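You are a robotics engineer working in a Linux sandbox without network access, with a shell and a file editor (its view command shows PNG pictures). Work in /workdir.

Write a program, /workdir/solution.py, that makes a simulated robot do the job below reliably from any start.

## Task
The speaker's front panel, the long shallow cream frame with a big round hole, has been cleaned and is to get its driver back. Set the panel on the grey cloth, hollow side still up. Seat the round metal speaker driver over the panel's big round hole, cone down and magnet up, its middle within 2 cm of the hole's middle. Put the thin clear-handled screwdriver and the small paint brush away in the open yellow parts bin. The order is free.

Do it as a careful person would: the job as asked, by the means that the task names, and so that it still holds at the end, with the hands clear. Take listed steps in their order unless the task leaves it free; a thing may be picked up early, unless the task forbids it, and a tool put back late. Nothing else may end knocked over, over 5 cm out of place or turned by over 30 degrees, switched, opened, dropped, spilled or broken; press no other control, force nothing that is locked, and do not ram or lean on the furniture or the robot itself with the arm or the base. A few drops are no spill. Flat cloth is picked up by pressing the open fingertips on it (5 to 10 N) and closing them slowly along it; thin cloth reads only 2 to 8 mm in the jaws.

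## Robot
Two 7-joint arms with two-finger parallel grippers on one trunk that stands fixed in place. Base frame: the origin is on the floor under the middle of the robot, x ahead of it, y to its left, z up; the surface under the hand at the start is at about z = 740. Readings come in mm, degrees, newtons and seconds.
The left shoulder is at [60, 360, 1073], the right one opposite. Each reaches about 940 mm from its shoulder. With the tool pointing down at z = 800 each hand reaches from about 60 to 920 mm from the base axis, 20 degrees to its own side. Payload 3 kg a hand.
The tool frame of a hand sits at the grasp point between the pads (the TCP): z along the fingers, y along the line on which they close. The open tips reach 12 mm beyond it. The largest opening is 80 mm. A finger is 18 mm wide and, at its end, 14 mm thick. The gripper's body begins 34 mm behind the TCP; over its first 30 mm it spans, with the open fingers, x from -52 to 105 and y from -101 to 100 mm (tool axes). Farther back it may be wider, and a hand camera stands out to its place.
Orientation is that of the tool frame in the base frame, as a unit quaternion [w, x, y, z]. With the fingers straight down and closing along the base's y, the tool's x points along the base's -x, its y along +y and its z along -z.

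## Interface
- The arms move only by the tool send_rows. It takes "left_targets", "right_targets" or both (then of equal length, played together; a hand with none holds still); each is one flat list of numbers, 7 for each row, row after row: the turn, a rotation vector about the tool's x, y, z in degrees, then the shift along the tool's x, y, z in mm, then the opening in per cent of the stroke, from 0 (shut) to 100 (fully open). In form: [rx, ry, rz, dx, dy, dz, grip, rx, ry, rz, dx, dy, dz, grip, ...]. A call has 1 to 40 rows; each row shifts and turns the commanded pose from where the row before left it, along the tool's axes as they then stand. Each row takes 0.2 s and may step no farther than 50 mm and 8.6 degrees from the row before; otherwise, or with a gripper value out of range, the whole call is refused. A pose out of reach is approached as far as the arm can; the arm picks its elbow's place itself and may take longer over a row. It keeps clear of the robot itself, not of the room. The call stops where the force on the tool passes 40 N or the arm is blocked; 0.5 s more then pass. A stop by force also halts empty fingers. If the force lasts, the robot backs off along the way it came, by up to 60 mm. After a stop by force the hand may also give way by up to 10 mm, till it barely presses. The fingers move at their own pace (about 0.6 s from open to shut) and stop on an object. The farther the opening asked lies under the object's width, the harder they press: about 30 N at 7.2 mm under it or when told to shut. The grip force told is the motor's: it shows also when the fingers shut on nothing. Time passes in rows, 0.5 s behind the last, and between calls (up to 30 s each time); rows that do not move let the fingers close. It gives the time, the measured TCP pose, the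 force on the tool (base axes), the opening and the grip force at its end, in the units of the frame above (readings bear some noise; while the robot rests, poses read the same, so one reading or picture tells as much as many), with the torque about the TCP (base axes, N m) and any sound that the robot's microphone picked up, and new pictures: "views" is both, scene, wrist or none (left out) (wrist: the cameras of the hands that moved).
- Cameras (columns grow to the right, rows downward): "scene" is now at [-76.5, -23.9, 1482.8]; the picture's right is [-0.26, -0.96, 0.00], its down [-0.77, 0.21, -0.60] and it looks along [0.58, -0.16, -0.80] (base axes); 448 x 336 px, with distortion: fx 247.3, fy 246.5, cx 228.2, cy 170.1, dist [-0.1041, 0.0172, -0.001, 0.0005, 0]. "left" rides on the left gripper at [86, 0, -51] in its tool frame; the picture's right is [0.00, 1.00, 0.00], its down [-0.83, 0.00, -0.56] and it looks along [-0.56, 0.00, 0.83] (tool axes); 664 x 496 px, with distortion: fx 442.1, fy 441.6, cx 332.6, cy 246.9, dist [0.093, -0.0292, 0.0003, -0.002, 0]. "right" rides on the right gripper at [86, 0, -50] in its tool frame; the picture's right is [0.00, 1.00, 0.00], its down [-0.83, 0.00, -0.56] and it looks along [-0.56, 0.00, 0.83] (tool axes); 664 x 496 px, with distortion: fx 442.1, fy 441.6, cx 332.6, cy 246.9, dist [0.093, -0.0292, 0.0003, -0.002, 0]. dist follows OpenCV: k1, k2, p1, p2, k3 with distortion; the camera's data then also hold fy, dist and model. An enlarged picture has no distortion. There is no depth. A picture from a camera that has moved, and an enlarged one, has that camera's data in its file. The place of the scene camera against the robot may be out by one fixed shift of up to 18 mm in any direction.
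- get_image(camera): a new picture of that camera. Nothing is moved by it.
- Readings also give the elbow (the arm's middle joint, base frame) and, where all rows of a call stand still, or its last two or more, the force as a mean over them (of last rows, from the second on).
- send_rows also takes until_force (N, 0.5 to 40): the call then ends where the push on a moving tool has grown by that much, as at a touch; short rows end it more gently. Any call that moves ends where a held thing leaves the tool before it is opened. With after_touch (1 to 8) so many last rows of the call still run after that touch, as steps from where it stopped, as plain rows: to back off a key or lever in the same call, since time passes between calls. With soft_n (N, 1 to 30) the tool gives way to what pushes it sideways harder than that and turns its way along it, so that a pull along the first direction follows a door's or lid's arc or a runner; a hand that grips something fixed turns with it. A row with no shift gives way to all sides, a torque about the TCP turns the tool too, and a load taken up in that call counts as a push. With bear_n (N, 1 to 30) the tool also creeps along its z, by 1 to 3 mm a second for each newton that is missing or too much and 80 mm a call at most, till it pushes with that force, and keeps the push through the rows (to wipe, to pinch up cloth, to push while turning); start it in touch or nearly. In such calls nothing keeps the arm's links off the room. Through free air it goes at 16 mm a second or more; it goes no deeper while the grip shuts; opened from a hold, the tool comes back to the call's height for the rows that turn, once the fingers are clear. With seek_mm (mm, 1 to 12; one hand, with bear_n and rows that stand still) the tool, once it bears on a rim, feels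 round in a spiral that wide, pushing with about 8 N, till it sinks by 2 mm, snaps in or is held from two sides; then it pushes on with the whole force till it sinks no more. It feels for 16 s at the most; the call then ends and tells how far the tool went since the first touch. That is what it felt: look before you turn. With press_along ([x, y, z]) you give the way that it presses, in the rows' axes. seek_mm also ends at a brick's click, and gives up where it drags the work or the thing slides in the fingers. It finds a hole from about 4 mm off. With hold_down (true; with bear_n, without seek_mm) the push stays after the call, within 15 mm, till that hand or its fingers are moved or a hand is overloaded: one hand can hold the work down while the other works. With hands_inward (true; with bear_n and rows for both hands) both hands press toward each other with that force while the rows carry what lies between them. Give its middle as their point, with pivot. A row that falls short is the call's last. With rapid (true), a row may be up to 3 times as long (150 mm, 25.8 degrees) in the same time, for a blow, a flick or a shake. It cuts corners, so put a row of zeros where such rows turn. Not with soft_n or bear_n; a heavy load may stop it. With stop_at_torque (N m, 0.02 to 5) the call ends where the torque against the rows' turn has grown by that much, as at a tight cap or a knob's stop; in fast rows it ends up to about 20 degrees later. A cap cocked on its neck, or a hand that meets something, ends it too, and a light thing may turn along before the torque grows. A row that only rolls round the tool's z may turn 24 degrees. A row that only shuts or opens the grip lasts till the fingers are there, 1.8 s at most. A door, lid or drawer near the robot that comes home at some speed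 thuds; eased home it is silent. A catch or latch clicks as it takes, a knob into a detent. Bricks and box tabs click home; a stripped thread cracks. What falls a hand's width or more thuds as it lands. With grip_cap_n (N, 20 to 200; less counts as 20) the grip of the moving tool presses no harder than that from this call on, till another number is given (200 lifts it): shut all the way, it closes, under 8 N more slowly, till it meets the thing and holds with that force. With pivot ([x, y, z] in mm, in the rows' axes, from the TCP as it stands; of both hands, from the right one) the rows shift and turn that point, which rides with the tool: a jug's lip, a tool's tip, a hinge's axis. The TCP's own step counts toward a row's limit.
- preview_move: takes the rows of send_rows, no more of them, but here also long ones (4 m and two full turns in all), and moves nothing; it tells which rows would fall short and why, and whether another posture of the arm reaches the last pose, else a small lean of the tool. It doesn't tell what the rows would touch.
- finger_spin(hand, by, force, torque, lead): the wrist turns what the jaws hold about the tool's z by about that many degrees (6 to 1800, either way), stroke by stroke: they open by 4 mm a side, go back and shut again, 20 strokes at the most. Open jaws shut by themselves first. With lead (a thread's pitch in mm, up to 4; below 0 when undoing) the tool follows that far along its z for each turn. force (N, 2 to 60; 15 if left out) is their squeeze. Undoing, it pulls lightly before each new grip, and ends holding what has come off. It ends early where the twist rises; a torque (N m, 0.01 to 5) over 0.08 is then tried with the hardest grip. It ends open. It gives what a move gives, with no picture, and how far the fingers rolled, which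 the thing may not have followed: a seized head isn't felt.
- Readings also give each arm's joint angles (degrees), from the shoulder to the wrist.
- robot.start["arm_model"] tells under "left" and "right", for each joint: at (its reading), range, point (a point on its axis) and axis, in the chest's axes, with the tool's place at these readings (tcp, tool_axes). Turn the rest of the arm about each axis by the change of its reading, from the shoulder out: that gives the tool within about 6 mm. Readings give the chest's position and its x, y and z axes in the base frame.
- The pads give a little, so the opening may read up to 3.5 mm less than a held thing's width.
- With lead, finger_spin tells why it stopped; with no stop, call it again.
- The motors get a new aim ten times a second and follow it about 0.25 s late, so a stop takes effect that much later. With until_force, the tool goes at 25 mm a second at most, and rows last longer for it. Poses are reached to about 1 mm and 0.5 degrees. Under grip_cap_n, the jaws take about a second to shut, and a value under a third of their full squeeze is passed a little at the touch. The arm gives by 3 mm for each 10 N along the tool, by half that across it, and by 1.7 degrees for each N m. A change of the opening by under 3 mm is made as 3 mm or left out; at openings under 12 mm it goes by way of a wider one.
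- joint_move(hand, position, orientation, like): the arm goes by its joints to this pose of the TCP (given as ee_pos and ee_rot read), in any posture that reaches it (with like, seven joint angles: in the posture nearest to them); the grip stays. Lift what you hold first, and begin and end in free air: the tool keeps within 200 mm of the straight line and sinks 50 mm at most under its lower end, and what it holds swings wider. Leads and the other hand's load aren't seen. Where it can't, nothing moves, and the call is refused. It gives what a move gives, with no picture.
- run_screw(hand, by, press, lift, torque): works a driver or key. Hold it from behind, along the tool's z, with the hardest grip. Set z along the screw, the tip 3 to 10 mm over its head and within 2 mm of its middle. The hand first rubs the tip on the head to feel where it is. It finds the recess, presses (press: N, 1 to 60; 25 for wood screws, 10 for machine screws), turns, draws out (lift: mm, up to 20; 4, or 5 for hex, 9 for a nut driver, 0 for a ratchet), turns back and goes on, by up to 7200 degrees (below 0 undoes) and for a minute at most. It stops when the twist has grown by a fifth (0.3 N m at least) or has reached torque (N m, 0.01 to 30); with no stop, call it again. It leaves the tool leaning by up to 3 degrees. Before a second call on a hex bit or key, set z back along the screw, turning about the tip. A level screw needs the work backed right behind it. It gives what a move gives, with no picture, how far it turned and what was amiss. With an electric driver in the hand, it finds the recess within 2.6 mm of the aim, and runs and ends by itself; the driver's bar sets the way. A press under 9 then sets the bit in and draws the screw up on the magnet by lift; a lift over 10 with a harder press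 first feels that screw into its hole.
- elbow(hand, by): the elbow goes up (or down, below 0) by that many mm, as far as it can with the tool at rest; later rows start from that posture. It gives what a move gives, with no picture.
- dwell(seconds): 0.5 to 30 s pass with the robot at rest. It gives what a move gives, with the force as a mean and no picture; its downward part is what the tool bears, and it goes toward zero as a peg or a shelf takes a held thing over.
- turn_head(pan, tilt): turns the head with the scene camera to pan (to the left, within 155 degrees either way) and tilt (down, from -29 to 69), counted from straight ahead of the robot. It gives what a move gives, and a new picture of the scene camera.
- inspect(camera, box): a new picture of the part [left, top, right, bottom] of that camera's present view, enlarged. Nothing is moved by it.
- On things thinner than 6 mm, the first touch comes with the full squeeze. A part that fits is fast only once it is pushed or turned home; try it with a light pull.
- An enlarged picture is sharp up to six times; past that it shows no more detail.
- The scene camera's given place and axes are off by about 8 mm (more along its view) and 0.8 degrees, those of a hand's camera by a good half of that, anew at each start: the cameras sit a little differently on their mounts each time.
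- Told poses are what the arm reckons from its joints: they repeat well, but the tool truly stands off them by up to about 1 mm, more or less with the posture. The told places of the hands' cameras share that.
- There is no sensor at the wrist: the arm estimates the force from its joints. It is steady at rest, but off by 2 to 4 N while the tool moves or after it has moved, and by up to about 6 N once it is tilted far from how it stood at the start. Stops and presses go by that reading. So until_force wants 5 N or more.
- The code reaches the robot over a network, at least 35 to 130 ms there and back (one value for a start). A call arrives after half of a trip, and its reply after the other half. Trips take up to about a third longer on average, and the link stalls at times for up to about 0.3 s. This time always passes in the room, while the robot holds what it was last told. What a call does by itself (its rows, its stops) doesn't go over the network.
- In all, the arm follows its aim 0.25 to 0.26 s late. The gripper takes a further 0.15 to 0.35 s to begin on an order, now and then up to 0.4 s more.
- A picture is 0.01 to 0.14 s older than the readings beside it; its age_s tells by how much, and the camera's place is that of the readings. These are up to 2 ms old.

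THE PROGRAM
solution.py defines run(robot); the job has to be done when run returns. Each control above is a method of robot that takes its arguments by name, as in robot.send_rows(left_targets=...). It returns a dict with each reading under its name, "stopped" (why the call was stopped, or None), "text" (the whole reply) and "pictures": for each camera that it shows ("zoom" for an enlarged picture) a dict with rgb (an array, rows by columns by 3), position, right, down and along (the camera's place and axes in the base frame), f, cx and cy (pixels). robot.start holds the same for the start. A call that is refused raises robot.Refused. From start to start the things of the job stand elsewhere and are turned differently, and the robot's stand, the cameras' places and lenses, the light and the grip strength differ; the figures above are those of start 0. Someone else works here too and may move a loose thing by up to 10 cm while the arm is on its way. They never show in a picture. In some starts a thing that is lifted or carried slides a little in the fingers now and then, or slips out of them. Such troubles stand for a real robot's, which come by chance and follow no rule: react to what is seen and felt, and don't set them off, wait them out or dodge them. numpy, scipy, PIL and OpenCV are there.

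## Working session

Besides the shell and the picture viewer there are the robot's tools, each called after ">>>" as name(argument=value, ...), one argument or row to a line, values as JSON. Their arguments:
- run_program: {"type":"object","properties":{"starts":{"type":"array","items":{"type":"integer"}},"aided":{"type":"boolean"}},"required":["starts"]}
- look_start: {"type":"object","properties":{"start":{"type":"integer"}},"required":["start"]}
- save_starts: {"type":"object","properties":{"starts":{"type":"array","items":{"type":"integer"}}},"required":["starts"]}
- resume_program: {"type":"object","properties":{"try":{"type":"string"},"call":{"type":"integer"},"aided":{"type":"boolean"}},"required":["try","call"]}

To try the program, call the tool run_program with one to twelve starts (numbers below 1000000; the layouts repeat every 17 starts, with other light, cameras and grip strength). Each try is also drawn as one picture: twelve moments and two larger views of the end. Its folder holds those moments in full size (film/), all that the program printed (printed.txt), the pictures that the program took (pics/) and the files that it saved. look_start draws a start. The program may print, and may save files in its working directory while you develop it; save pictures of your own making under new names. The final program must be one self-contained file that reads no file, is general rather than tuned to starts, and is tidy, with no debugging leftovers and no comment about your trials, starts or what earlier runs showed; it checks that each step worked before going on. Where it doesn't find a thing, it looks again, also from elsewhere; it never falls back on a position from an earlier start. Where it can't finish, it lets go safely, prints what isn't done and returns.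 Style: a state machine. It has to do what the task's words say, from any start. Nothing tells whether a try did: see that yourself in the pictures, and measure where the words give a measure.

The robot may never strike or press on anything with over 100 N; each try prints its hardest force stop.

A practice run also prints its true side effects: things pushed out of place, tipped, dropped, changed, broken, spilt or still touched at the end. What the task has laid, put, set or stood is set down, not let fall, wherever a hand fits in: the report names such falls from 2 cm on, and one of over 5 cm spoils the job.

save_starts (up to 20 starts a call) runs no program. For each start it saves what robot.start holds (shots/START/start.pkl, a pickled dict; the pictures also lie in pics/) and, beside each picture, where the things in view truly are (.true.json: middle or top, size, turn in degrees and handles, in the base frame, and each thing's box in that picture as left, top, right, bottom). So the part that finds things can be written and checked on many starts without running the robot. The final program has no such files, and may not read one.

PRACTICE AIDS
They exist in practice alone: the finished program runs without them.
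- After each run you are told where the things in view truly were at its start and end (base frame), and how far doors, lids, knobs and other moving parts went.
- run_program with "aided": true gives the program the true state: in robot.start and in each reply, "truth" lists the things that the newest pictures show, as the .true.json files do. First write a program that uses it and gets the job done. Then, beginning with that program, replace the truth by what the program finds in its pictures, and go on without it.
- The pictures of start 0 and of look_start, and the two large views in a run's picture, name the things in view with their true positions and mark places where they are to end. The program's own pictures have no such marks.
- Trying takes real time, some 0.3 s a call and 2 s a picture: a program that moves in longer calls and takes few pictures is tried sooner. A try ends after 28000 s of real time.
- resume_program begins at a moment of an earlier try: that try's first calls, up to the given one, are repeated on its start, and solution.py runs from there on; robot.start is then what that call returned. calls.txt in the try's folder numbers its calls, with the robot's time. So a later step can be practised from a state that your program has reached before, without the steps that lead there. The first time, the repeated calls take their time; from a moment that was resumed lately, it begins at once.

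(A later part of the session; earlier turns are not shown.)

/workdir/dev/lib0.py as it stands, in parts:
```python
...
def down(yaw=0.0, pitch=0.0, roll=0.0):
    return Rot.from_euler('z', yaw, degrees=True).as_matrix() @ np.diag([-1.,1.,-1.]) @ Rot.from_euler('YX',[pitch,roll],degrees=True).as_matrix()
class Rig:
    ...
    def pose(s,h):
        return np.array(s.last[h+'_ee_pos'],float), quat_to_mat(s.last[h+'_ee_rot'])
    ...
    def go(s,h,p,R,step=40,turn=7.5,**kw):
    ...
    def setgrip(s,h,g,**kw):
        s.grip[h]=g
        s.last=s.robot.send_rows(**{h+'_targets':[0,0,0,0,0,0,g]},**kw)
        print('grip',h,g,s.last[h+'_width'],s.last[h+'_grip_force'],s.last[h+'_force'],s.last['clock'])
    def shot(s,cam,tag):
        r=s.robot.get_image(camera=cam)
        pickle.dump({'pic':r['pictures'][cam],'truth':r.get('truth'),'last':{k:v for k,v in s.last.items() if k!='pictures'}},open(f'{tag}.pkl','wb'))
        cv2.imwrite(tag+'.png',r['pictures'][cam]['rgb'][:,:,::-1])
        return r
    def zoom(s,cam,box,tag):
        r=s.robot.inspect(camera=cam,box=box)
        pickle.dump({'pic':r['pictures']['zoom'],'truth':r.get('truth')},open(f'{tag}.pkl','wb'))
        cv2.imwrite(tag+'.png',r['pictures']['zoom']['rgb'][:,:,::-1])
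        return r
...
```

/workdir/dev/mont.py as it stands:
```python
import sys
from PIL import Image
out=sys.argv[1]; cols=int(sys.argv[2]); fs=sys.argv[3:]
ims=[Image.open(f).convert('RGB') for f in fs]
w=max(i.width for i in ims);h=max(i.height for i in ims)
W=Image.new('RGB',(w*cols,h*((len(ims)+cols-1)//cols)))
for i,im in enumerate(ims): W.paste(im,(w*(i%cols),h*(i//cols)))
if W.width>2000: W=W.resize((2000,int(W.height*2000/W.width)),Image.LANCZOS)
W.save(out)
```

```bash
cd /workdir/runs/003_start3; cut -c1-260 printed.txt | grep -v "^left_\|^right_\|^chest\|^head" | head -70;  python3 ../../dev/mont.py /workdir/pics/a.png 3 sd0.png sd1.png sd2.png sd3.png sd4.png br0.png br1.png br2.png br4.png; python3 ../../dev/mont.py /workdir/pics/b.png 3 p0.png p1.png p2.png p4.png d0.png d2.png d4.png d6.png z_bin.png
```

```text
go left [500. -44. 900.] err [-0.6 -0.1  0. ] 0.3 None F [-0.5, -1.0, 0.3] w 35.9 q [24.3, 22.5, 18.9, 116.5, -10.9, 42.7, 100.0] t 2.4
   TRUE sd0 {'name': 'clear tester screwdriver', 'centre': [492.0, -53.0, 745.0], 'size': [12.0, 10.0, 135.0], 'yaw': 140.0, 'tilt': 93, 'foot_top_z': [736.0, 753.0]}
go left [500. -44. 770.] err [ 0.2 -1.4 -0.6] 0.2 None F [-0.1, 0.3, 0.0] w 35.9 q [28.8, 38.1, 13.1, 114.3, -16.6, 29.3, 103.6] t 3.8
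go left [500. -44. 745.] err [0.7 0.8 7.1] 0.1 stopped in row 5 (left hand): the force on the tool changed by as much as was asked; the commanded pose now lies on the row's line, as far along as the tool got F [-0.2, -0.2, 0.5] w 35.9 q [29.4, 40.2, 12.2, 113.
go left [500.7 -43.2 753.6] err [ 0.1  0.1 -0.3] 0.2 None F [-0.3, 0.7, -0.1] w 35.9 q [29.3, 40.1, 12.2, 113.8, -17.0, 27.7, 103.8] t 6.2
grip left 0 10.3 20.8 [-0.5, 0.5, -0.2] 7.4
   TRUE sd1 {'name': 'clear tester screwdriver', 'centre': [493.0, -54.0, 745.0], 'size': [12.0, 10.0, 135.0], 'yaw': 140.0, 'tilt': 93, 'foot_top_z': [737.0, 753.0]}
go left [500. -44. 920.] err [-0.7 -0.3  0.1] 0.1 None F [0.7, -0.1, -0.3] w 10.3 q [25.7, 20.1, 17.6, 116.5, -8.5, 44.6, 98.3] t 9.4
   TRUE sd2 {'name': 'clear tester screwdriver', 'centre': [491.0, -54.0, 912.0], 'size': [12.0, 10.0, 135.0], 'yaw': 140.0, 'tilt': 93, 'foot_top_z': [903.0, 920.0]}
go left [773. 136. 920.] err [0.  1.  0.2] 0.5 None F [-1.8, -0.6, -0.2] w 9.5 q [-4.2, 49.8, 32.0, 72.6, -26.4, 64.6, -62.9] t 14.1
go left [773. 136. 850.] err [-0.8  0.1  0.2] 0.4 None F [-0.5, -0.3, 0.4] w 9.5 q [-2.7, 55.1, 29.4, 73.3, -28.5, 58.7, -62.2] t 15.1
go left [773. 136. 820.] err [ 0.   0.2 11. ] 0.3 stopped in row 6 (left hand): the force on the tool changed by as much as was asked; the commanded pose now lies on the row's line, as far along as the tool got F [-0.8, 0.1, 0.0] w 9.5 q [-2.5, 57.0, 28.9, 72.
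go left [773.  136.2 835. ] err [0.2 0.  0.2] 0.6 None F [0.1, 0.6, -0.9] w 9.5 q [-2.1, 56.9, 28.8, 72.0, -28.6, 58.6, -62.3] t 17.7
   TRUE sd3 {'name': 'clear tester screwdriver', 'centre': [774.0, 150.0, 825.0], 'size': [12.0, 10.0, 135.0], 'yaw': -2.0, 'tilt': 93, 'foot_top_z': [815.0, 835.0]}
   TRUE sd3 {'name': 'yellow parts bin', 'centre': [773.0, 136.0, 803.0], 'size': [150.0, 235.0, 125.0], 'yaw': 177.0, 'tilt': 0, 'foot_top_z': [740.0, 865.0], 'handles': [[779.0, 250.0, 805.0]]}
grip left 45 36.5 0.0 [0.1, 0.6, -0.7] 19.2
go left [773. 136. 950.] err [-0.3  1.2 -0.6] 0.3 None F [-0.4, -0.4, -0.5] w 36.5 q [-3.6, 47.6, 31.5, 71.4, -24.5, 67.5, -64.3] t 20.4
   TRUE sd4 {'name': 'clear tester screwdriver', 'centre': [787.0, 149.0, 749.0], 'size': [12.0, 10.0, 135.0], 'yaw': 175.0, 'tilt': 90, 'foot_top_z': [741.0, 757.0]}
go left [713. 365. 950.] err [ 0.5 -1.9  0.3] 0.2 None F [0.4, 0.2, 0.3] w 48.5 q [-25.4, 28.3, 28.5, 101.4, -16.2, 54.4, -54.3] t 23.0
   TRUE br0 {'name': 'small paint brush', 'centre': [713.0, 365.0, 745.0], 'size': [170.0, 28.0, 10.0], 'yaw': 116.0, 'tilt': 0, 'foot_top_z': [740.0, 750.0]}
go left [713. 365. 753.] err [1.1 1.2 0.3] 0.4 None F [-0.7, -0.2, 0.0] w 48.5 q [-19.1, 48.3, 19.5, 99.7, -25.0, 36.0, -49.3] t 26.4
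grip left 0 12.5 20.7 [-0.7, -0.2, -0.1] 27.7
   TRUE br1 {'name': 'small paint brush', 'centre': [717.0, 362.0, 745.0], 'size': [170.0, 28.0, 10.0], 'yaw': 116.0, 'tilt': 2, 'foot_top_z': [740.0, 751.0]}
go left [713. 365. 920.] err [ -0.2   0.7 -62.6] 0.0 stopped in row 5 (left hand): the held thing left the tool; the commanded pose is now the measured one F [-0.2, -0.7, -0.1] w 0.0 q [-22.3, 36.5, 23.9, 103.0, -20.0, 44.8, -52.1] t 29.3
   TRUE br2 {'name': 'small paint brush', 'centre': [722.0, 383.0, 745.0], 'size': [170.0, 28.0, 10.0], 'yaw': 110.0, 'tilt': 5, 'foot_top_z': [739.0, 752.0]}
go left [773. 136. 920.] err [-0.3 -0.3 -0.3] 0.1 None F [-1.0, -1.2, 0.2] w 0.0 q [-2.4, 49.3, 29.5, 72.3, -24.3, 64.6, -64.0] t 31.6
go left [773. 136. 838.] err [ 1.  -0.3 -0.1] 0.3 None F [-0.9, 0.4, 0.5] w 0.0 q [-0.9, 56.1, 26.8, 72.3, -26.2, 57.6, -63.2] t 33.2
grip left 60 47.9 0.0 [-0.1, -0.3, -0.1] 34.5
go left [773. 136. 950.] err [-0.3  1.3 -0.2] 0.4 None F [-0.1, -0.2, -1.3] w 47.9 q [-2.3, 46.7, 29.2, 72.0, -22.7, 66.7, -64.7] t 35.7
   TRUE br4 {'name': 'small paint brush', 'centre': [722.0, 383.0, 745.0], 'size': [170.0, 28.0, 10.0], 'yaw': 110.0, 'tilt': 5, 'foot_top_z': [739.0, 752.0]}
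go left [ 500.  400. 1100.] err [ 0.1 -1.1  1. ] 0.3 None F [0.3, -0.9, -0.7] w 47.9 q [-26.3, -21.0, 19.4, 135.0, 7.4, 64.9, -11.3] t 38.9
go right [ 388. -351.  910.] err [ 0.6  0.1 -0.5] 0.1 None F [-1.0, 2.0, -3.1] w 80.0 q [11.7, -20.9, -12.2, 168.3, -8.0, 32.2, -73.1] t 41.7
   TRUE p0 {'name': 'speaker front panel', 'centre': [475.0, -340.0, 773.0], 'size': [122.0, 232.0, 66.0], 'yaw': -90.0, 'tilt': 0, 'foot_top_z': [740.0, 806.0]}
go right [ 388. -351.  790.] err [-0.5 -0.9  0. ] 0.1 None F [0.7, -0.2, -0.6] w 80.0 q [12.4, 8.7, -7.1, 166.8, 13.8, 4.7, -88.4] t 43.6
grip right 0 23.8 21.0 [0.2, -0.6, -1.1] 45.3
   TRUE p1 {'name': 'speaker front panel', 'centre': [482.0, -340.0, 773.0], 'size': [122.0, 232.0, 66.0], 'yaw': -89.0, 'tilt': 0, 'foot_top_z': [740.0, 806.0]}
go right [ 388. -351.  870.] err [ 0.5 -0.3 -0.1] 0.3 None F [0.3, 0.8, -2.4] w 23.8 q [14.8, -12.1, -15.5, 168.9, -8.2, 23.2, -72.7] t 47.2
   TRUE p2 {'name': 'speaker front panel', 'centre': [483.0, -340.0, 853.0], 'size': [122.0, 232.0, 66.0], 'yaw': -89.0, 'tilt': 0, 'foot_top_z': [820.0, 886.0]}
clock: 48.8
go right [477.  54. 870.] err [-1.2  0.2 -0.9] 0.5 None F [0.8, 1.0, -2.6] w 23.2 q [39.8, 23.2, 5.2, 119.6, -4.1, 37.1, -122.0] t 53.2
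   TRUE p3 {'name': 'speaker front panel', 'centre': [458.0, 147.0, 852.0], 'size': [122.0, 232.0, 66.0], 'yaw': 6.0, 'tilt': 1, 'foot_top_z': [818.0, 886.0]}
go right [477.  54. 810.] err [ 0.2 -0.2  0.8] 0.4 None F [0.0, 1.7, -2.9] w 23.2 q [39.5, 30.5, 5.1, 118.5, -5.4, 31.3, -121.8] t 54.6
go right [477.  54. 785.] err [0.8 0.1 8.7] 0.5 stopped in row 7 (right hand): the force on the tool changed by as much as was asked; the commanded pose now lies on the row's line, as far along as the tool got F [-1.4, 1.3, 0.5] w 23.2 q [39.0, 32.8, 5.5, 117.
   TRUE p4 {'name': 'speaker front panel', 'centre': [459.0, 147.0, 777.0], 'size': [122.0, 232.0, 66.0], 'yaw': 6.0, 'tilt': 0, 'foot_top_z': [743.0, 811.0]}
grip right 100 80.0 0.1 [-0.3, 1.1, -1.0] 58.0
go right [477.  54. 910.] err [-0.5  0.   0.5] 0.4 None F [-0.2, 2.1, -2.4] w 80.0 q [36.8, 18.8, 8.2, 119.1, -3.9, 42.1, -122.3] t 59.3
   TRUE p5 {'name': 'speaker front panel', 'centre': [458.0, 147.0, 777.0], 'size': [122.0, 232.0, 66.0], 'yaw': 6.0, 'tilt': 0, 'foot_top_z': [744.0, 810.0]}
   TRUE p5 {'name': 'grey cleaning cloth', 'centre': [466.0, 141.0, 742.0], 'corners': [[587.0, 277.0, 743.0], [347.0, 288.0, 743.0], [338.0, 8.0, 741.0], [579.0, -3.0, 743.0]], 'top_z': 744.0, 'own_corners': [[347.0, 288.0, 743.0], [338.0, 8.0, 741.0], [579.0
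go right [ 440. -191.  900.] err [ 0.4  0.3 -0.6] 0.1 None F [-0.4, 0.8, -0.8] w 80.0 q [29.5, -3.9, -5.7, 153.0, -0.6, 31.1, -26.5] t 63.1
   TRUE d0 {'name': 'speaker driver', 'centre': [440.0, -191.0, 764.0], 'size': [94.0, 94.0, 49.0], 'yaw': 141.0, 'tilt': 0, 'foot_top_z': [740.0, 789.0]}
go right [ 440. -191.  781.] err [ 0.1 -0.8  0.8] 0.2 None F [0.3, 2.1, 0.0] w 80.0 q [30.9, 17.5, -5.3, 151.3, 8.4, 11.5, -33.4] t 65.0
grip right 0 40.7 19.3 [-0.1, 1.4, 0.1] 67.0
   TRUE d1 {'name': 'speaker driver', 'centre': [440.0, -191.0, 764.0], 'size': [94.0, 94.0, 49.0], 'yaw': 141.0, 'tilt': 0, 'foot_top_z': [740.0, 789.0]}
go right [ 440. -191.  881.] err [-0.1  0.1  0.6] 0.2 None F [0.6, 1.3, -4.3] w 40.7 q [33.1, -1.0, -9.1, 153.3, -0.2, 27.9, -27.0] t 69.1
   TRUE d2 {'name': 'speaker driver', 'centre': [440.0, -191.0, 864.0], 'size': [94.0, 94.0, 49.0], 'yaw': 141.0, 'tilt': 0, 'foot_top_z': [840.0, 888.0]}
clock: 70.7
{'name': 'front panel driver seat', 'top': [457.0, 155.0, 756.0], 'size': [92.0, 92.0], 'yaw': 6.0}
go right [457. 155. 881.] err [ 0.   0.9 -0.2] 0.2 None F [-0.7, 2.0, -3.0] w 40.5 q [47.4, 31.0, 5.4, 104.3, -3.8, 44.7, -41.1] t 73.3
   TRUE d3 {'name': 'speaker driver', 'centre': [457.0, 157.0, 861.0], 'size': [94.0, 94.0, 49.0], 'yaw': -174.0, 'tilt': 0, 'foot_top_z': [837.0, 886.0]}
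go right [457. 155. 820.] err [ 0.  -0.5  0.1] 0.2 None F [-0.6, 1.5, -3.0] w 40.5 q [47.5, 37.4, 5.1, 103.9, -4.9, 38.9, -40.5] t 74.9
   TRUE d4 {'name': 'speaker driver', 'centre': [457.0, 155.0, 801.0], 'size': [94.0, 94.0, 49.0], 'yaw': -174.0, 'tilt': 0, 'foot_top_z': [776.0, 825.0]}
go right [457. 155. 785.] err [ 0.7  0.5 15.8] 0.2 stopped in row 7 (right hand): the force on the tool changed by as much as was asked; the commanded pose now lies on the row's line, as far along as the tool got F [-1.1, 1.2, -1.3] w 40.5 q [47.5, 39.8, 5.1, 
   TRUE d5 {'name': 'speaker driver', 'centre': [458.0, 156.0, 781.0], 'size': [94.0, 94.0, 49.0], 'yaw': -174.0, 'tilt': 0, 'foot_top_z': [757.0, 806.0]}
grip right 100 80.0 0.1 [-1.4, 1.4, -0.3] 78.2
go right [457. 155. 950.] err [-1.2 -0.5  0.6] 0.6 None F [-1.2, 1.8, -2.6] w 80.0 q [45.9, 24.6, 7.3, 103.2, -4.3, 52.2, -41.1] t 79.6
   TRUE d6 {'name': 'speaker driver', 'centre': [458.0, 156.0, 781.0], 'size': [94.0, 94.0, 49.0], 'yaw': -174.0, 'tilt': 0, 'foot_top_z': [757.0, 806.0]}
   TRUE d6 {'name': 'speaker front panel', 'centre': [458.0, 146.0, 777.0], 'size': [122.0, 232.0, 66.0], 'yaw': 6.0, 'tilt': 0, 'foot_top_z': [744.0, 810.0]}
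```

View /workdir/pics/a.png

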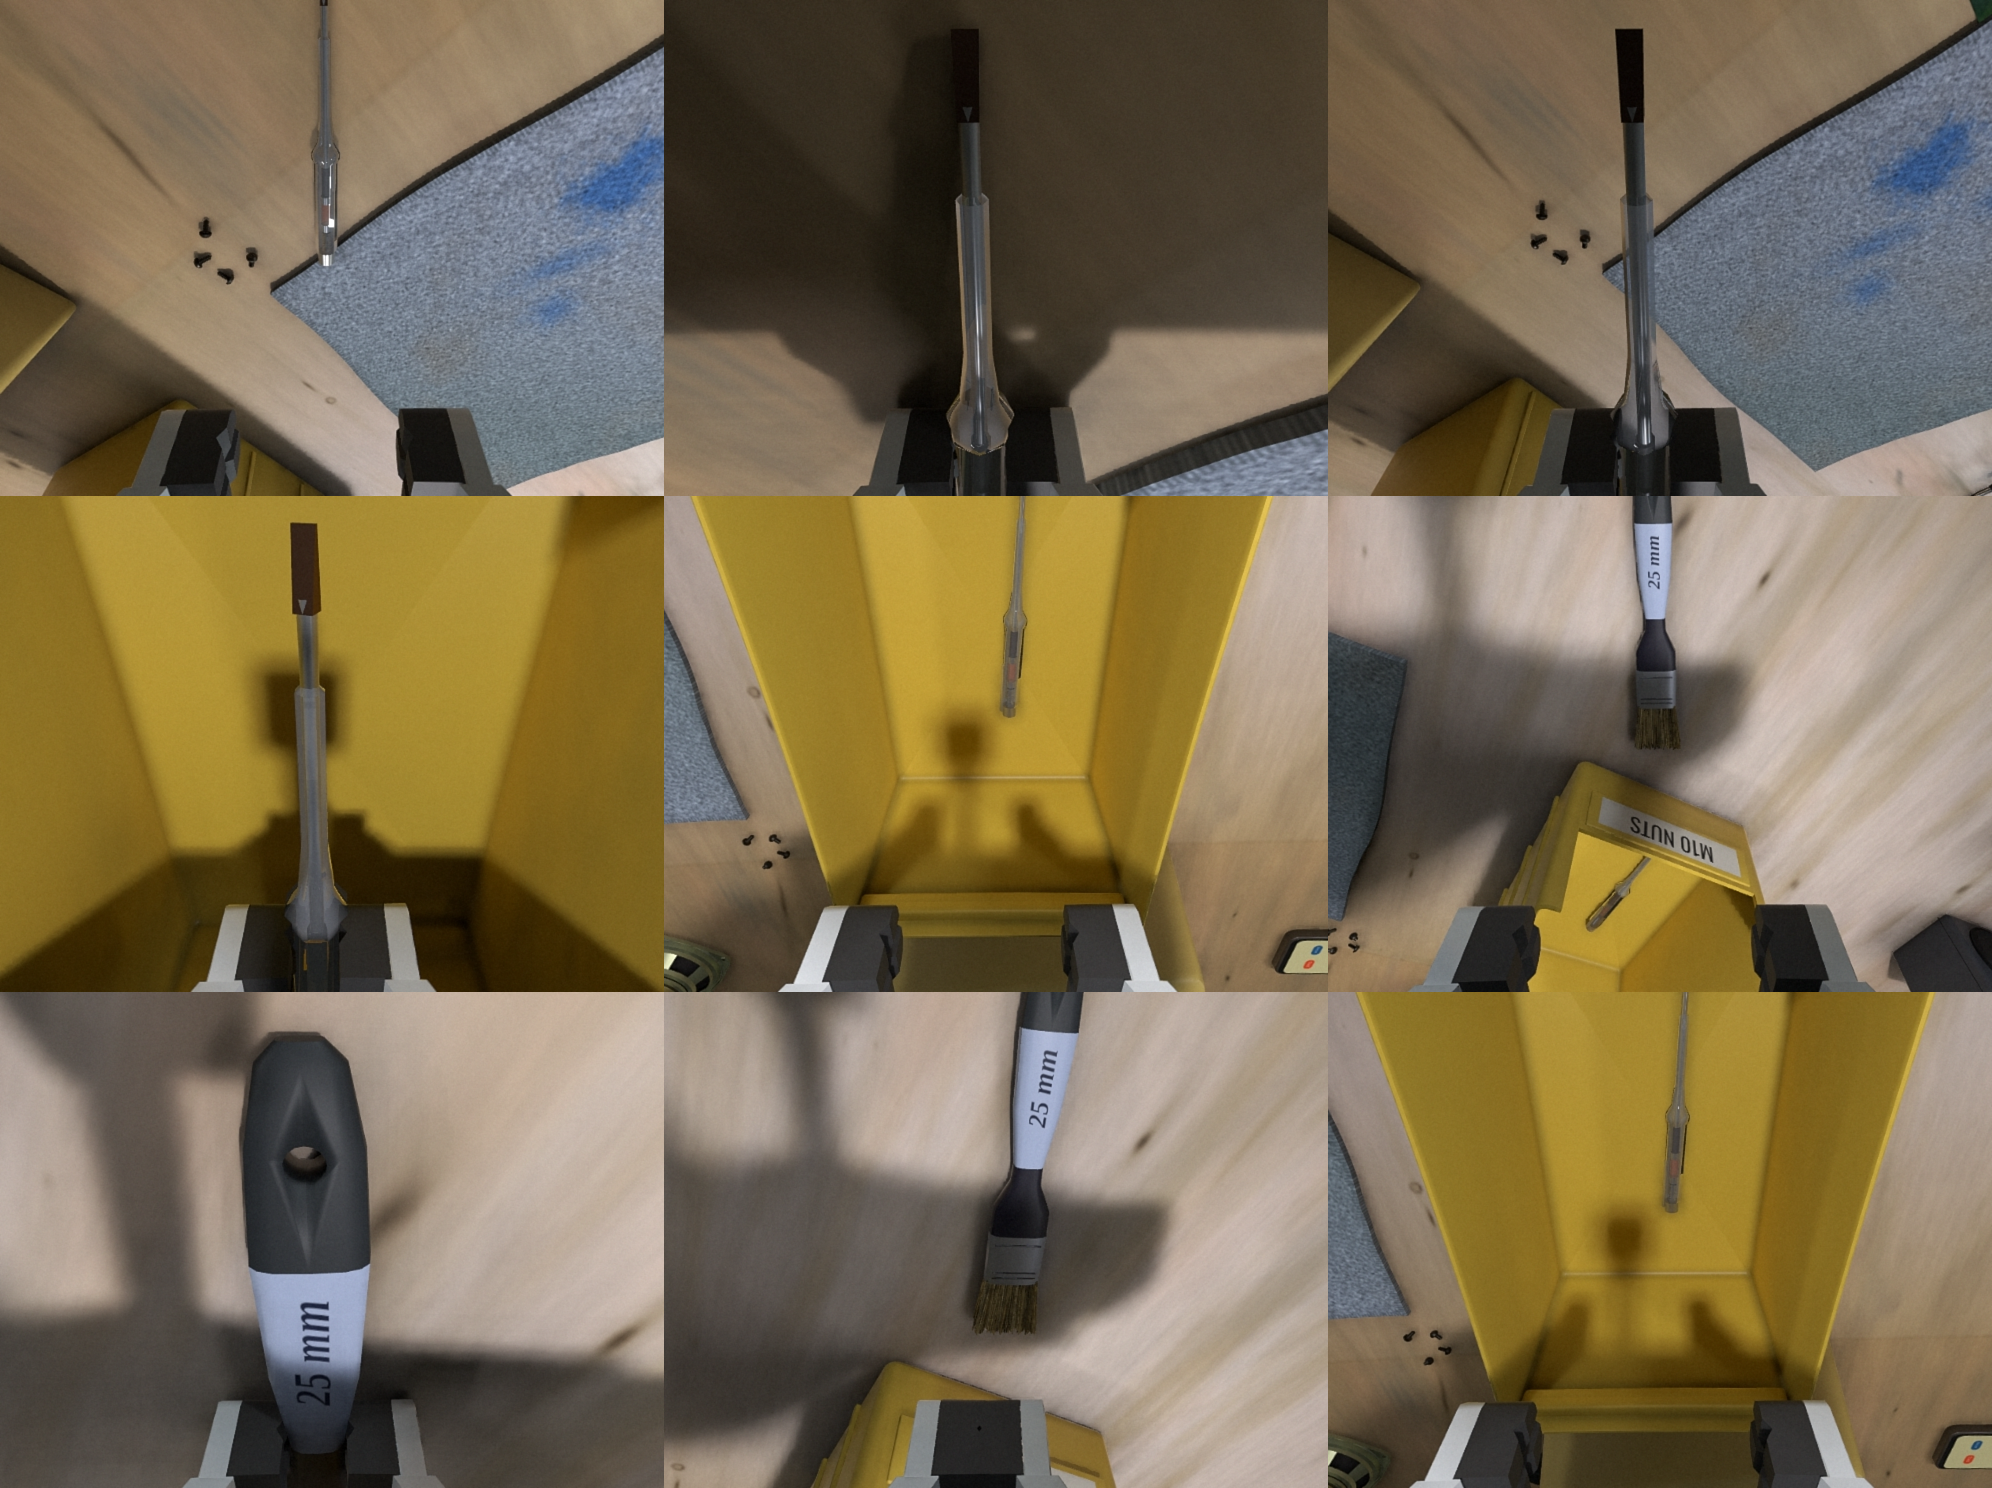

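View /workdir/pics/b.png

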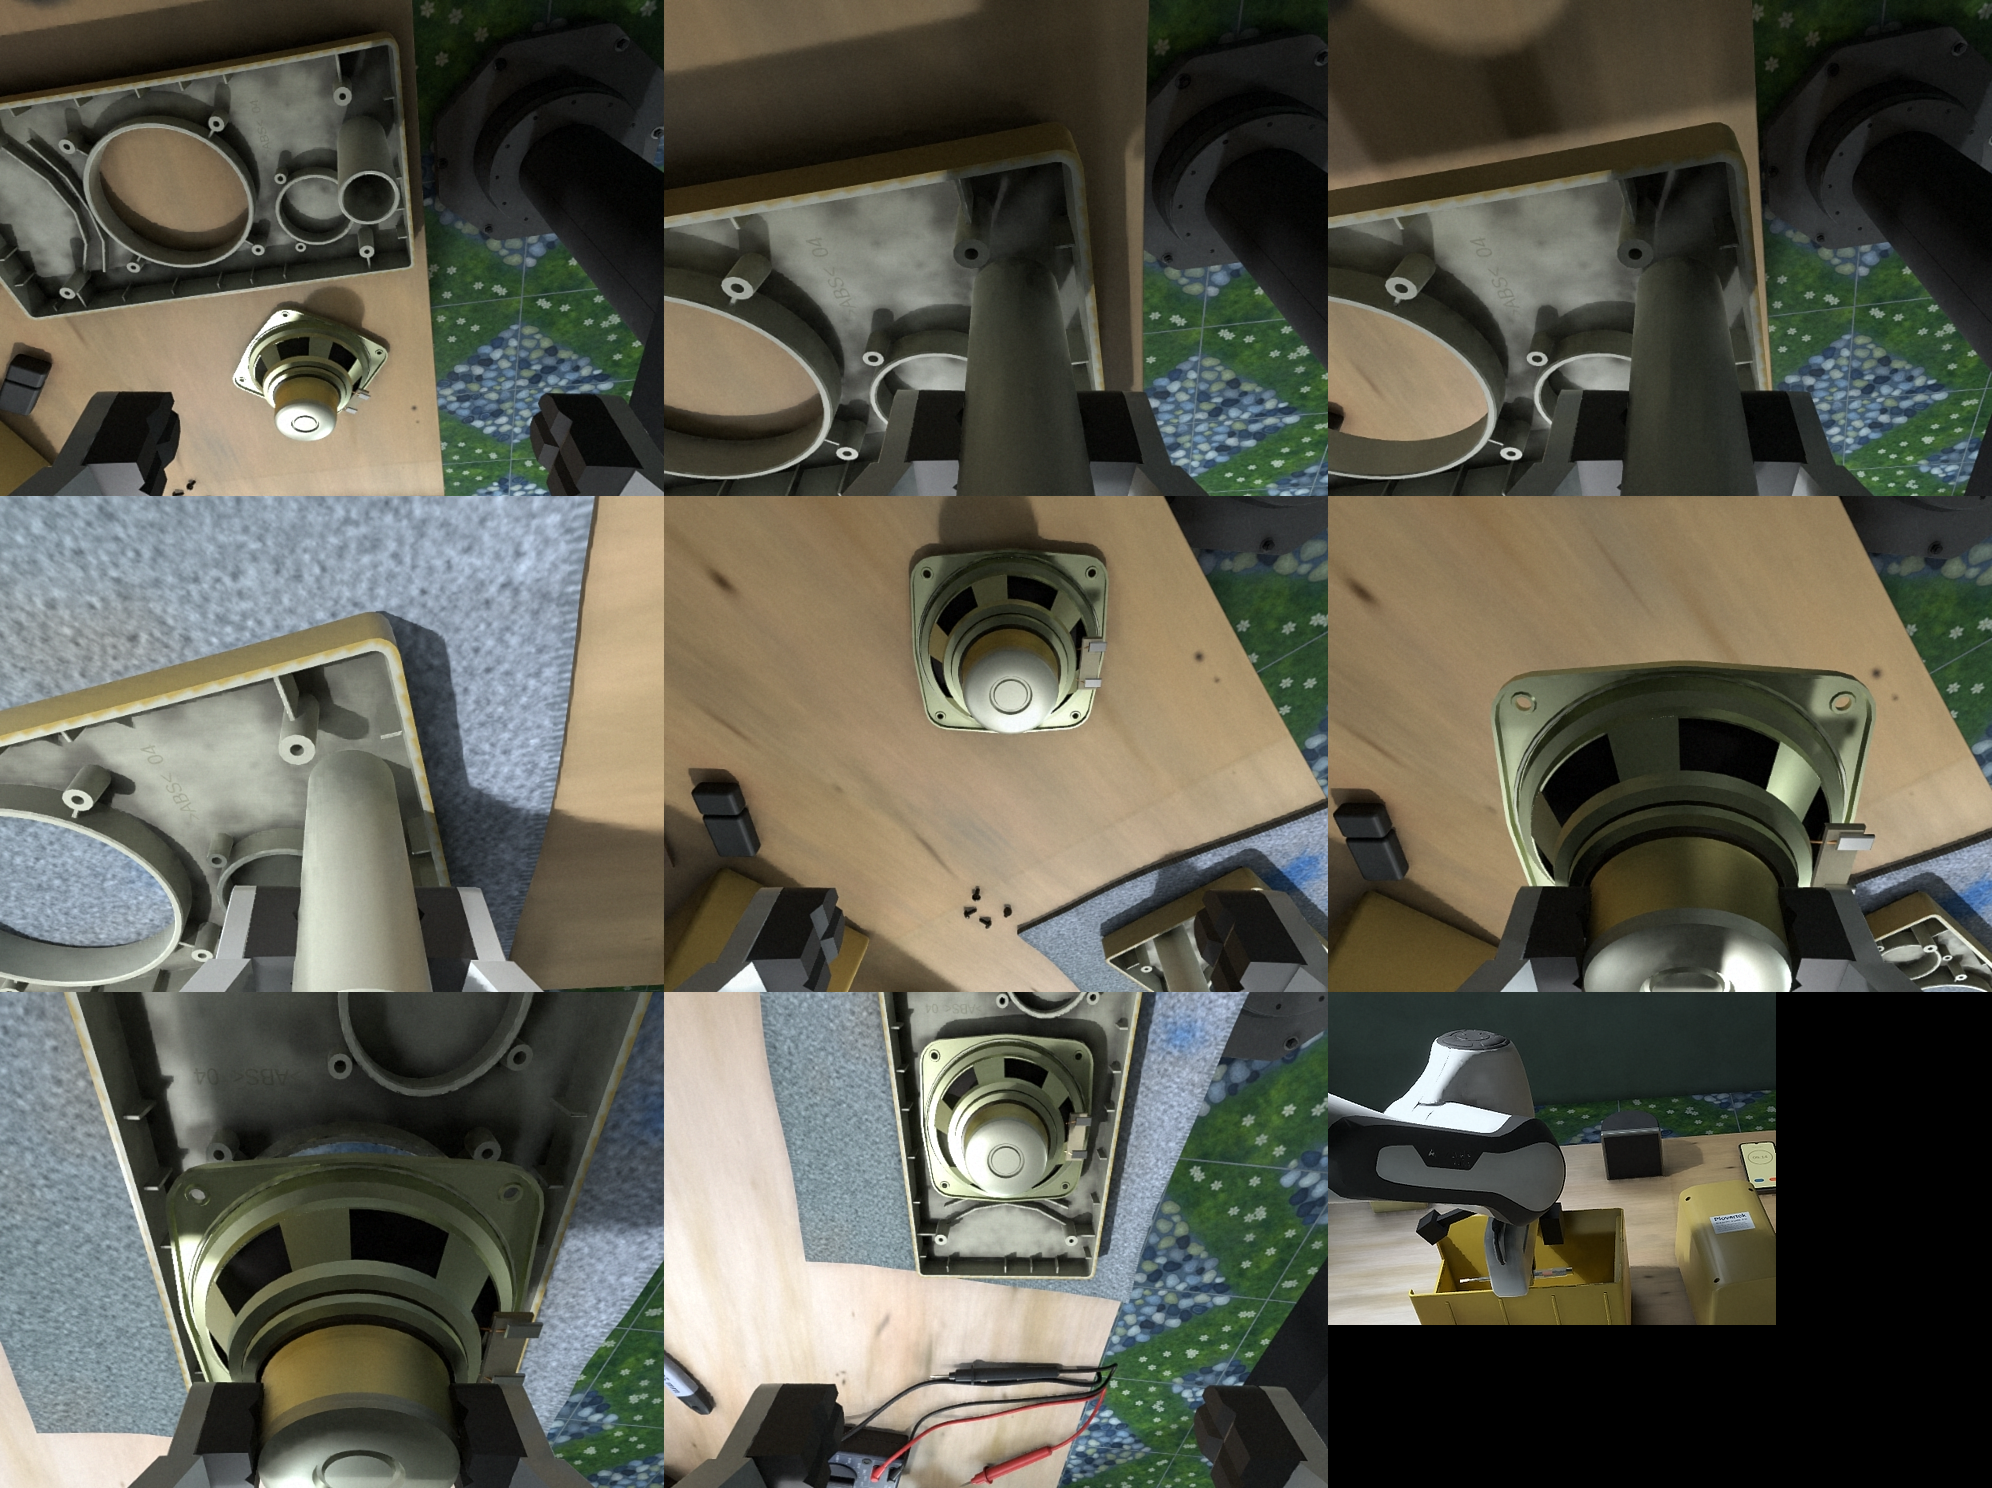

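```bash
cd /workdir; cat > dev/ex3.py <<'E'
def run(robot):
    g=Rig(robot)
    # right camera looks at the left hand
    g.go('left',[560,120,1050],down(0))
    def aim(tag):
        g.shot('right',tag)
    R=down(90,34+80)
    R=down(90,-56)   # camera horizontal looking +y
    p=np.array([560,-260,1110.])-R@np.array([86,0,-51])
    g.go('right',p,R); aim('side')
    g.go('left',[560,120,1050],down(-90)); aim('back')
    g.go('left',[560,120,1050],down(-180)); aim('side2')
    g.go('left',[560,120,1050],down(-90))
    g.go('left',[560,120,1050],down(0))
    g.go('left',[560,120,1050],down(70)); aim('front')
    g.go('left',[560,120,1050],down(0))
    g.setgrip('left',20)
    g.zoom('right',[232,220,432,370],'fing')
    g.go('left',[560,120,1050],down(-90)); g.zoom('right',[232,220,432,370],'fing2')
E
cat dev/lib0.py dev/ex3.py > solution.py
```

```text
(no output)
```

>>> run_program(
  starts=[0],
  aided=true,
)

```text
start 0: the program ran to its end; ended at 28 s after 16 calls; force stops 0; side effects: none; picture: runs/004_start0/film.png
truly, at the start (base frame, mm): speaker front panel middle [475.0, -340.0, 773.0], turned -90.0 degrees; grey cleaning cloth middle [466.0, 141.0, 742.0], its own corners [[347.0, 288.0, 743.0], [338.0, 8.0, 741.0], [579.0, -3.0, 743.0], [587.0, 277.0, 743.0]], 100% lying open; speaker driver middle [477.0, -192.0, 764.0], turned -84.0 degrees; front panel driver seat top [483.0, -340.0, 752.0], turned -90.0 degrees; clear tester screwdriver middle [492.0, -53.0, 745.0], turned 140.0 degrees; yellow parts bin middle [806.0, 108.0, 802.0], turned 44.0 degrees; small paint brush middle [861.0, 350.0, 745.0], turned 96.0 degrees; yellow charger board middle [630.0, -316.0, 751.0], turned -153.0 degrees; memory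 stick cap middle [630.0, -226.0, 746.0], turned -41.0 degrees; tan tone board middle [676.0, -295.0, 748.0], turned -137.0 degrees; maroon cover plate middle [685.0, -370.0, 746.0], turned -180.0 degrees; black memory stick middle [644.0, -210.0, 746.0], turned -41.0 degrees; small volume board middle [637.0, -415.0, 748.0], turned -177.0 degrees; copper wire loop middle [627.0, -457.0, 742.0], turned -90.0 degrees; brown amplifier board middle [754.0, -313.0, 746.0], turned -122.0 degrees; yellow speaker cabinet middle [794.0, -118.0, 797.0], turned -84.0 degrees
truly, at the end (base frame, mm): speaker front panel middle [475.0, -340.0, 773.0], turned -90.0 degrees; grey cleaning cloth middle [466.0, 141.0, 742.0], its own corners [[347.0, 288.0, 743.0], [338.0, 8.0, 741.0], [579.0, -3.0, 743.0], [587.0, 277.0, 743.0]], 100% lying open; speaker driver middle [477.0, -192.0, 764.0], turned -84.0 degrees; front panel driver seat top [483.0, -340.0, 752.0], turned -90.0 degrees; clear tester screwdriver middle [492.0, -53.0, 745.0], turned 140.0 degrees; yellow parts bin middle [806.0, 108.0, 802.0], turned 44.0 degrees; small paint brush middle [861.0, 350.0, 745.0], turned 96.0 degrees; driver screw middle [571.0, -26.0, 742.0], turned -77.0 degrees; driver screw middle [591.0, -29.0, 742.0], turned 173.0 degrees; driver screw middle [591.0, -44.0, 742.0], turned 48.0 degrees; driver screw middle [574.0, -58.0, 742.0], turned 103.0 degrees; yellow speaker cabinet middle [794.0, -118.0, 797.0], turned -84.0 degrees; memory stick cap middle [630.0, -226.0, 746.0], turned -41.0 degrees; black test probe middle [439.0, 380.0, 747.0], turned -83.0 degrees; black memory stick middle [644.0, -210.0, 746.0], turned -41.0 degrees; yellow charger board middle [630.0, -316.0,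 751.0], turned -153.0 degrees
go left [ 560.  120. 1050.] err [-0.2  0.1  1.2] 0.1 None F [1.6, 0.5, 0.3] w 79.9 q [13.9, 2.4, 11.9, 118.7, -0.6, 59.0, 26.0] t 1.4
go right [ 560.  -169.6 1152.8] err [ 0.2 -0.5 -0.7] 0.3 None F [1.2, 0.7, 2.7] w 79.9 q [19.9, -7.9, -14.1, 125.1, 59.3, 69.6, -110.4] t 4.8
go left [ 560.  120. 1050.] err [-0.1  0.8  0.2] 0.1 None F [0.1, 1.3, 1.1] w 79.9 q [12.2, 2.4, 13.5, 118.8, -0.7, 59.0, -63.9] t 7.9
go left [ 560.  120. 1050.] err [ 0.1 -0.8  0.1] 0.3 None F [-0.2, 0.5, 0.8] w 79.9 q [10.5, 2.6, 15.3, 118.6, -0.6, 59.1, -153.9] t 11.3
go left [ 560.  120. 1050.] err [0.1 0.  0.4] 0.3 None F [1.4, 1.3, 1.2] w 79.9 q [12.2, 2.5, 13.5, 118.7, -0.7, 58.9, -63.6] t 14.7
go left [ 560.  120. 1050.] err [0.1 0.4 0.4] 0.2 None F [1.3, 0.7, 0.4] w 79.9 q [13.9, 2.3, 11.9, 118.9, -0.7, 58.7, 26.0] t 17.9
go left [ 560.  120. 1050.] err [0.1 0.5 0.5] 0.2 None F [1.2, 1.1, 1.2] w 79.9 q [15.1, 2.3, 10.6, 118.9, -0.4, 58.8, 95.8] t 20.5
go left [ 560.  120. 1050.] err [ 0.  -0.1 -0.4] 0.3 None F [0.3, 0.5, 1.7] w 79.9 q [13.8, 2.5, 12.0, 118.7, -0.4, 58.9, 25.9] t 23.3
grip left 20 16.1 0.1 [0.4, 0.6, 1.6] 24.7
go left [ 560.  120. 1050.] err [ 0.1  0.2 -0.8] 0.4 None F [-0.1, 0.9, -0.1] w 16.1 q [12.1, 2.4, 13.7, 119.0, -0.9, 58.5, -64.0] t 28.0
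```

```bash
cd /workdir/runs/004_start0; python3 ../../dev/mont.py /workdir/pics/a.png 3 side.png back.png side2.png front.png fing.png fing2.png
```

```text
(no output)
```

View /workdir/pics/a.png

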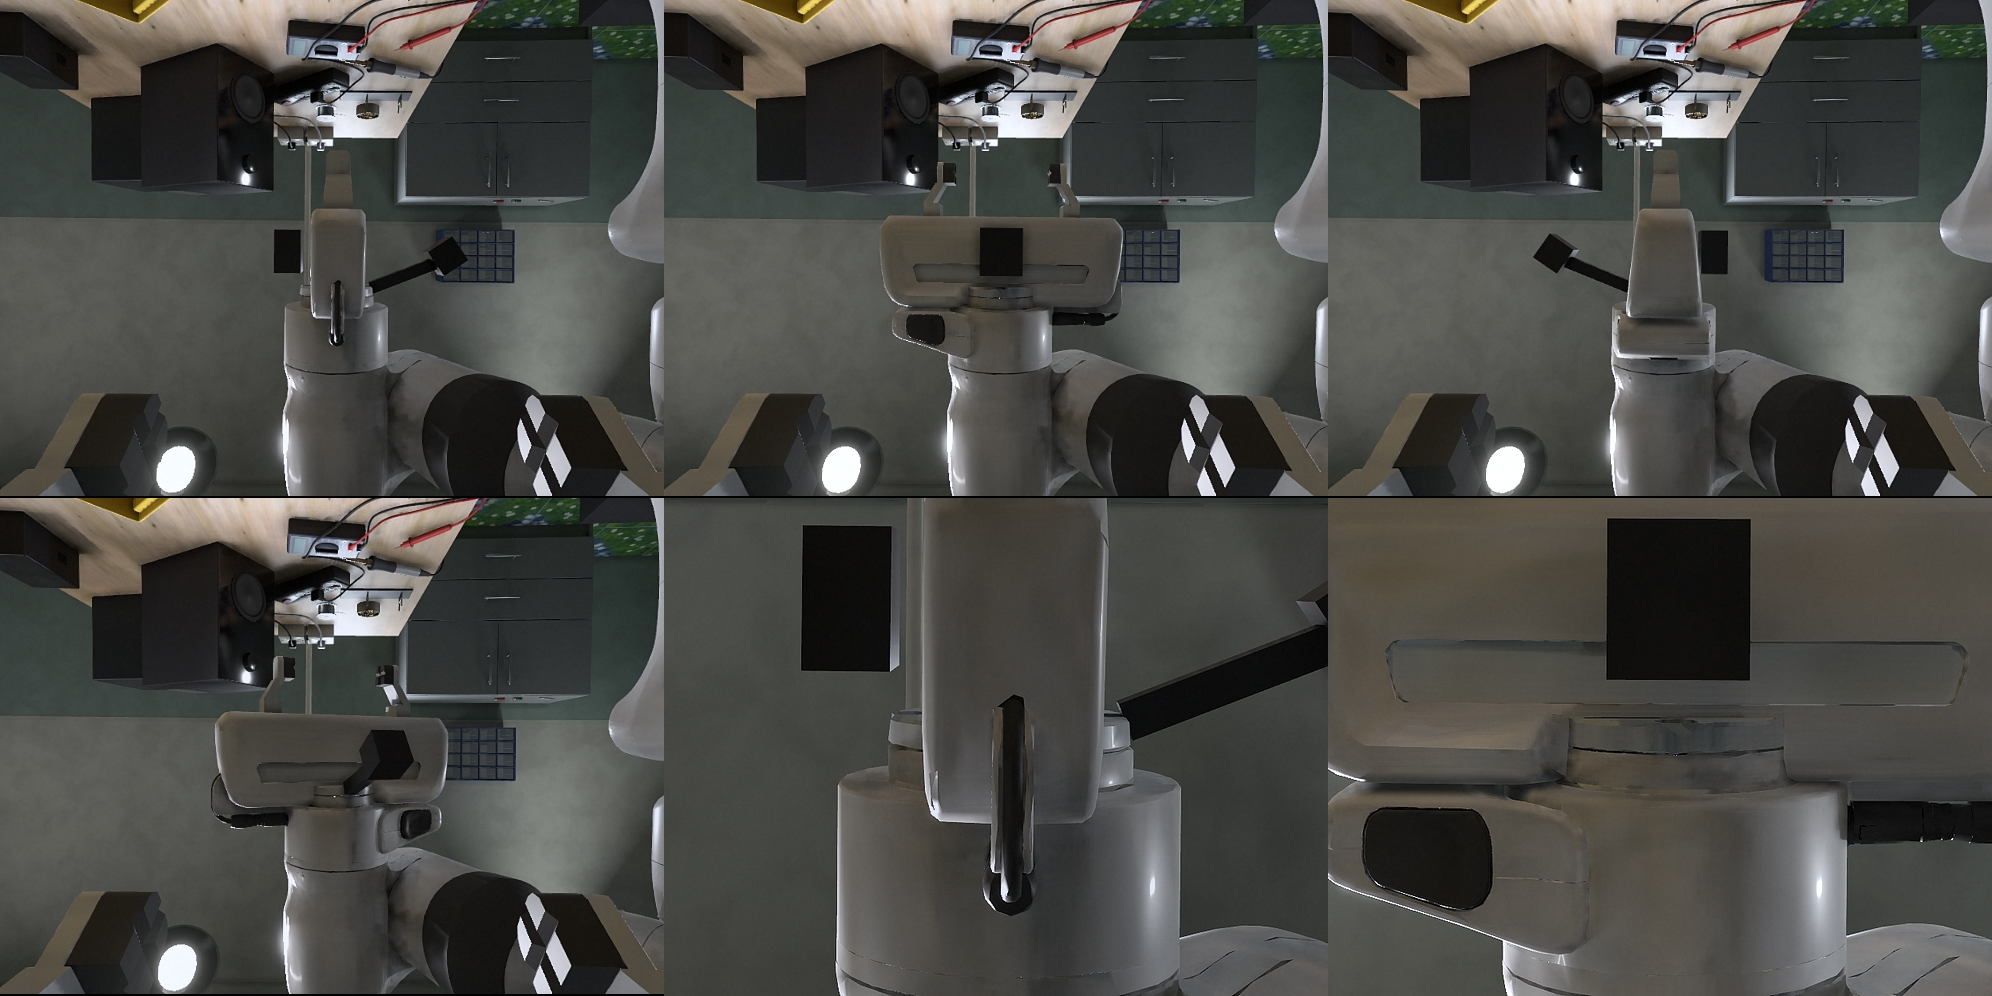

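```bash
cd /workdir; cat > dev/ex4.py <<'E'
def truth(r,name):
    for t in r.get('truth') or []:
        if t['name']==name: return t
def u(a): return np.array([np.cos(np.radians(a)),np.sin(np.radians(a)),0])
def run(robot):
    g=Rig(robot)
    def tell(cam,tag,names):
        r=g.shot(cam,tag)
        for n in names: print('   TRUE',tag,truth(r,n))
    def job(name,tag,c,fwd,back,binyaw,binc,L,pb):
        # fwd: direction of the free end
        g.grip['left']=45
        R=down(fwd-180,43)
        p=np.array(c)-u(fwd)*back
        g.go('left',[p[0],p[1],900],R); tell('left',tag+'0',[name])
        g.go('left',[p[0],p[1],770],R)
        g.go('left',[p[0],p[1],745],R,step=5,until_force=6)
        q,_=g.pose('left'); g.go('left',q+[0,0,1.0],R)
        g.setgrip('left',0); tell('left',tag+'1',[name])
        g.go('left',[p[0],p[1],800],R,step=10); tell('left',tag+'2',[name])
        g.go('left',[p[0],p[1],900],R,step=20); tell('left',tag+'2b',[name])
        b=np.array(binc)-u(binyaw)*L/2
        g.go('left',[b[0],b[1],900],down(binyaw-180,43),step=25,turn=5)
        R=down(binyaw-180,pb)
        g.go('left',[b[0],b[1],900],R,step=25,turn=5); tell('left',tag+'3',[name])
        g.go('left',[b[0],b[1],820],R,step=5,until_force=6); tell('left',tag+'4',[name])
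        g.setgrip('left',40)
        g.go('left',[b[0],b[1],950],R); tell('left',tag+'5',[name])
    job('clear tester screwdriver','sd',[392,-153,0],-130,55,-173+90,[647,35,0],90,-5)
    job('small paint brush','br',[415,231,0],177,68,-173+90+180,[647,35,0],110,0)
E
cat dev/lib0.py dev/ex4.py > solution.py
```

```text
(no output)
```

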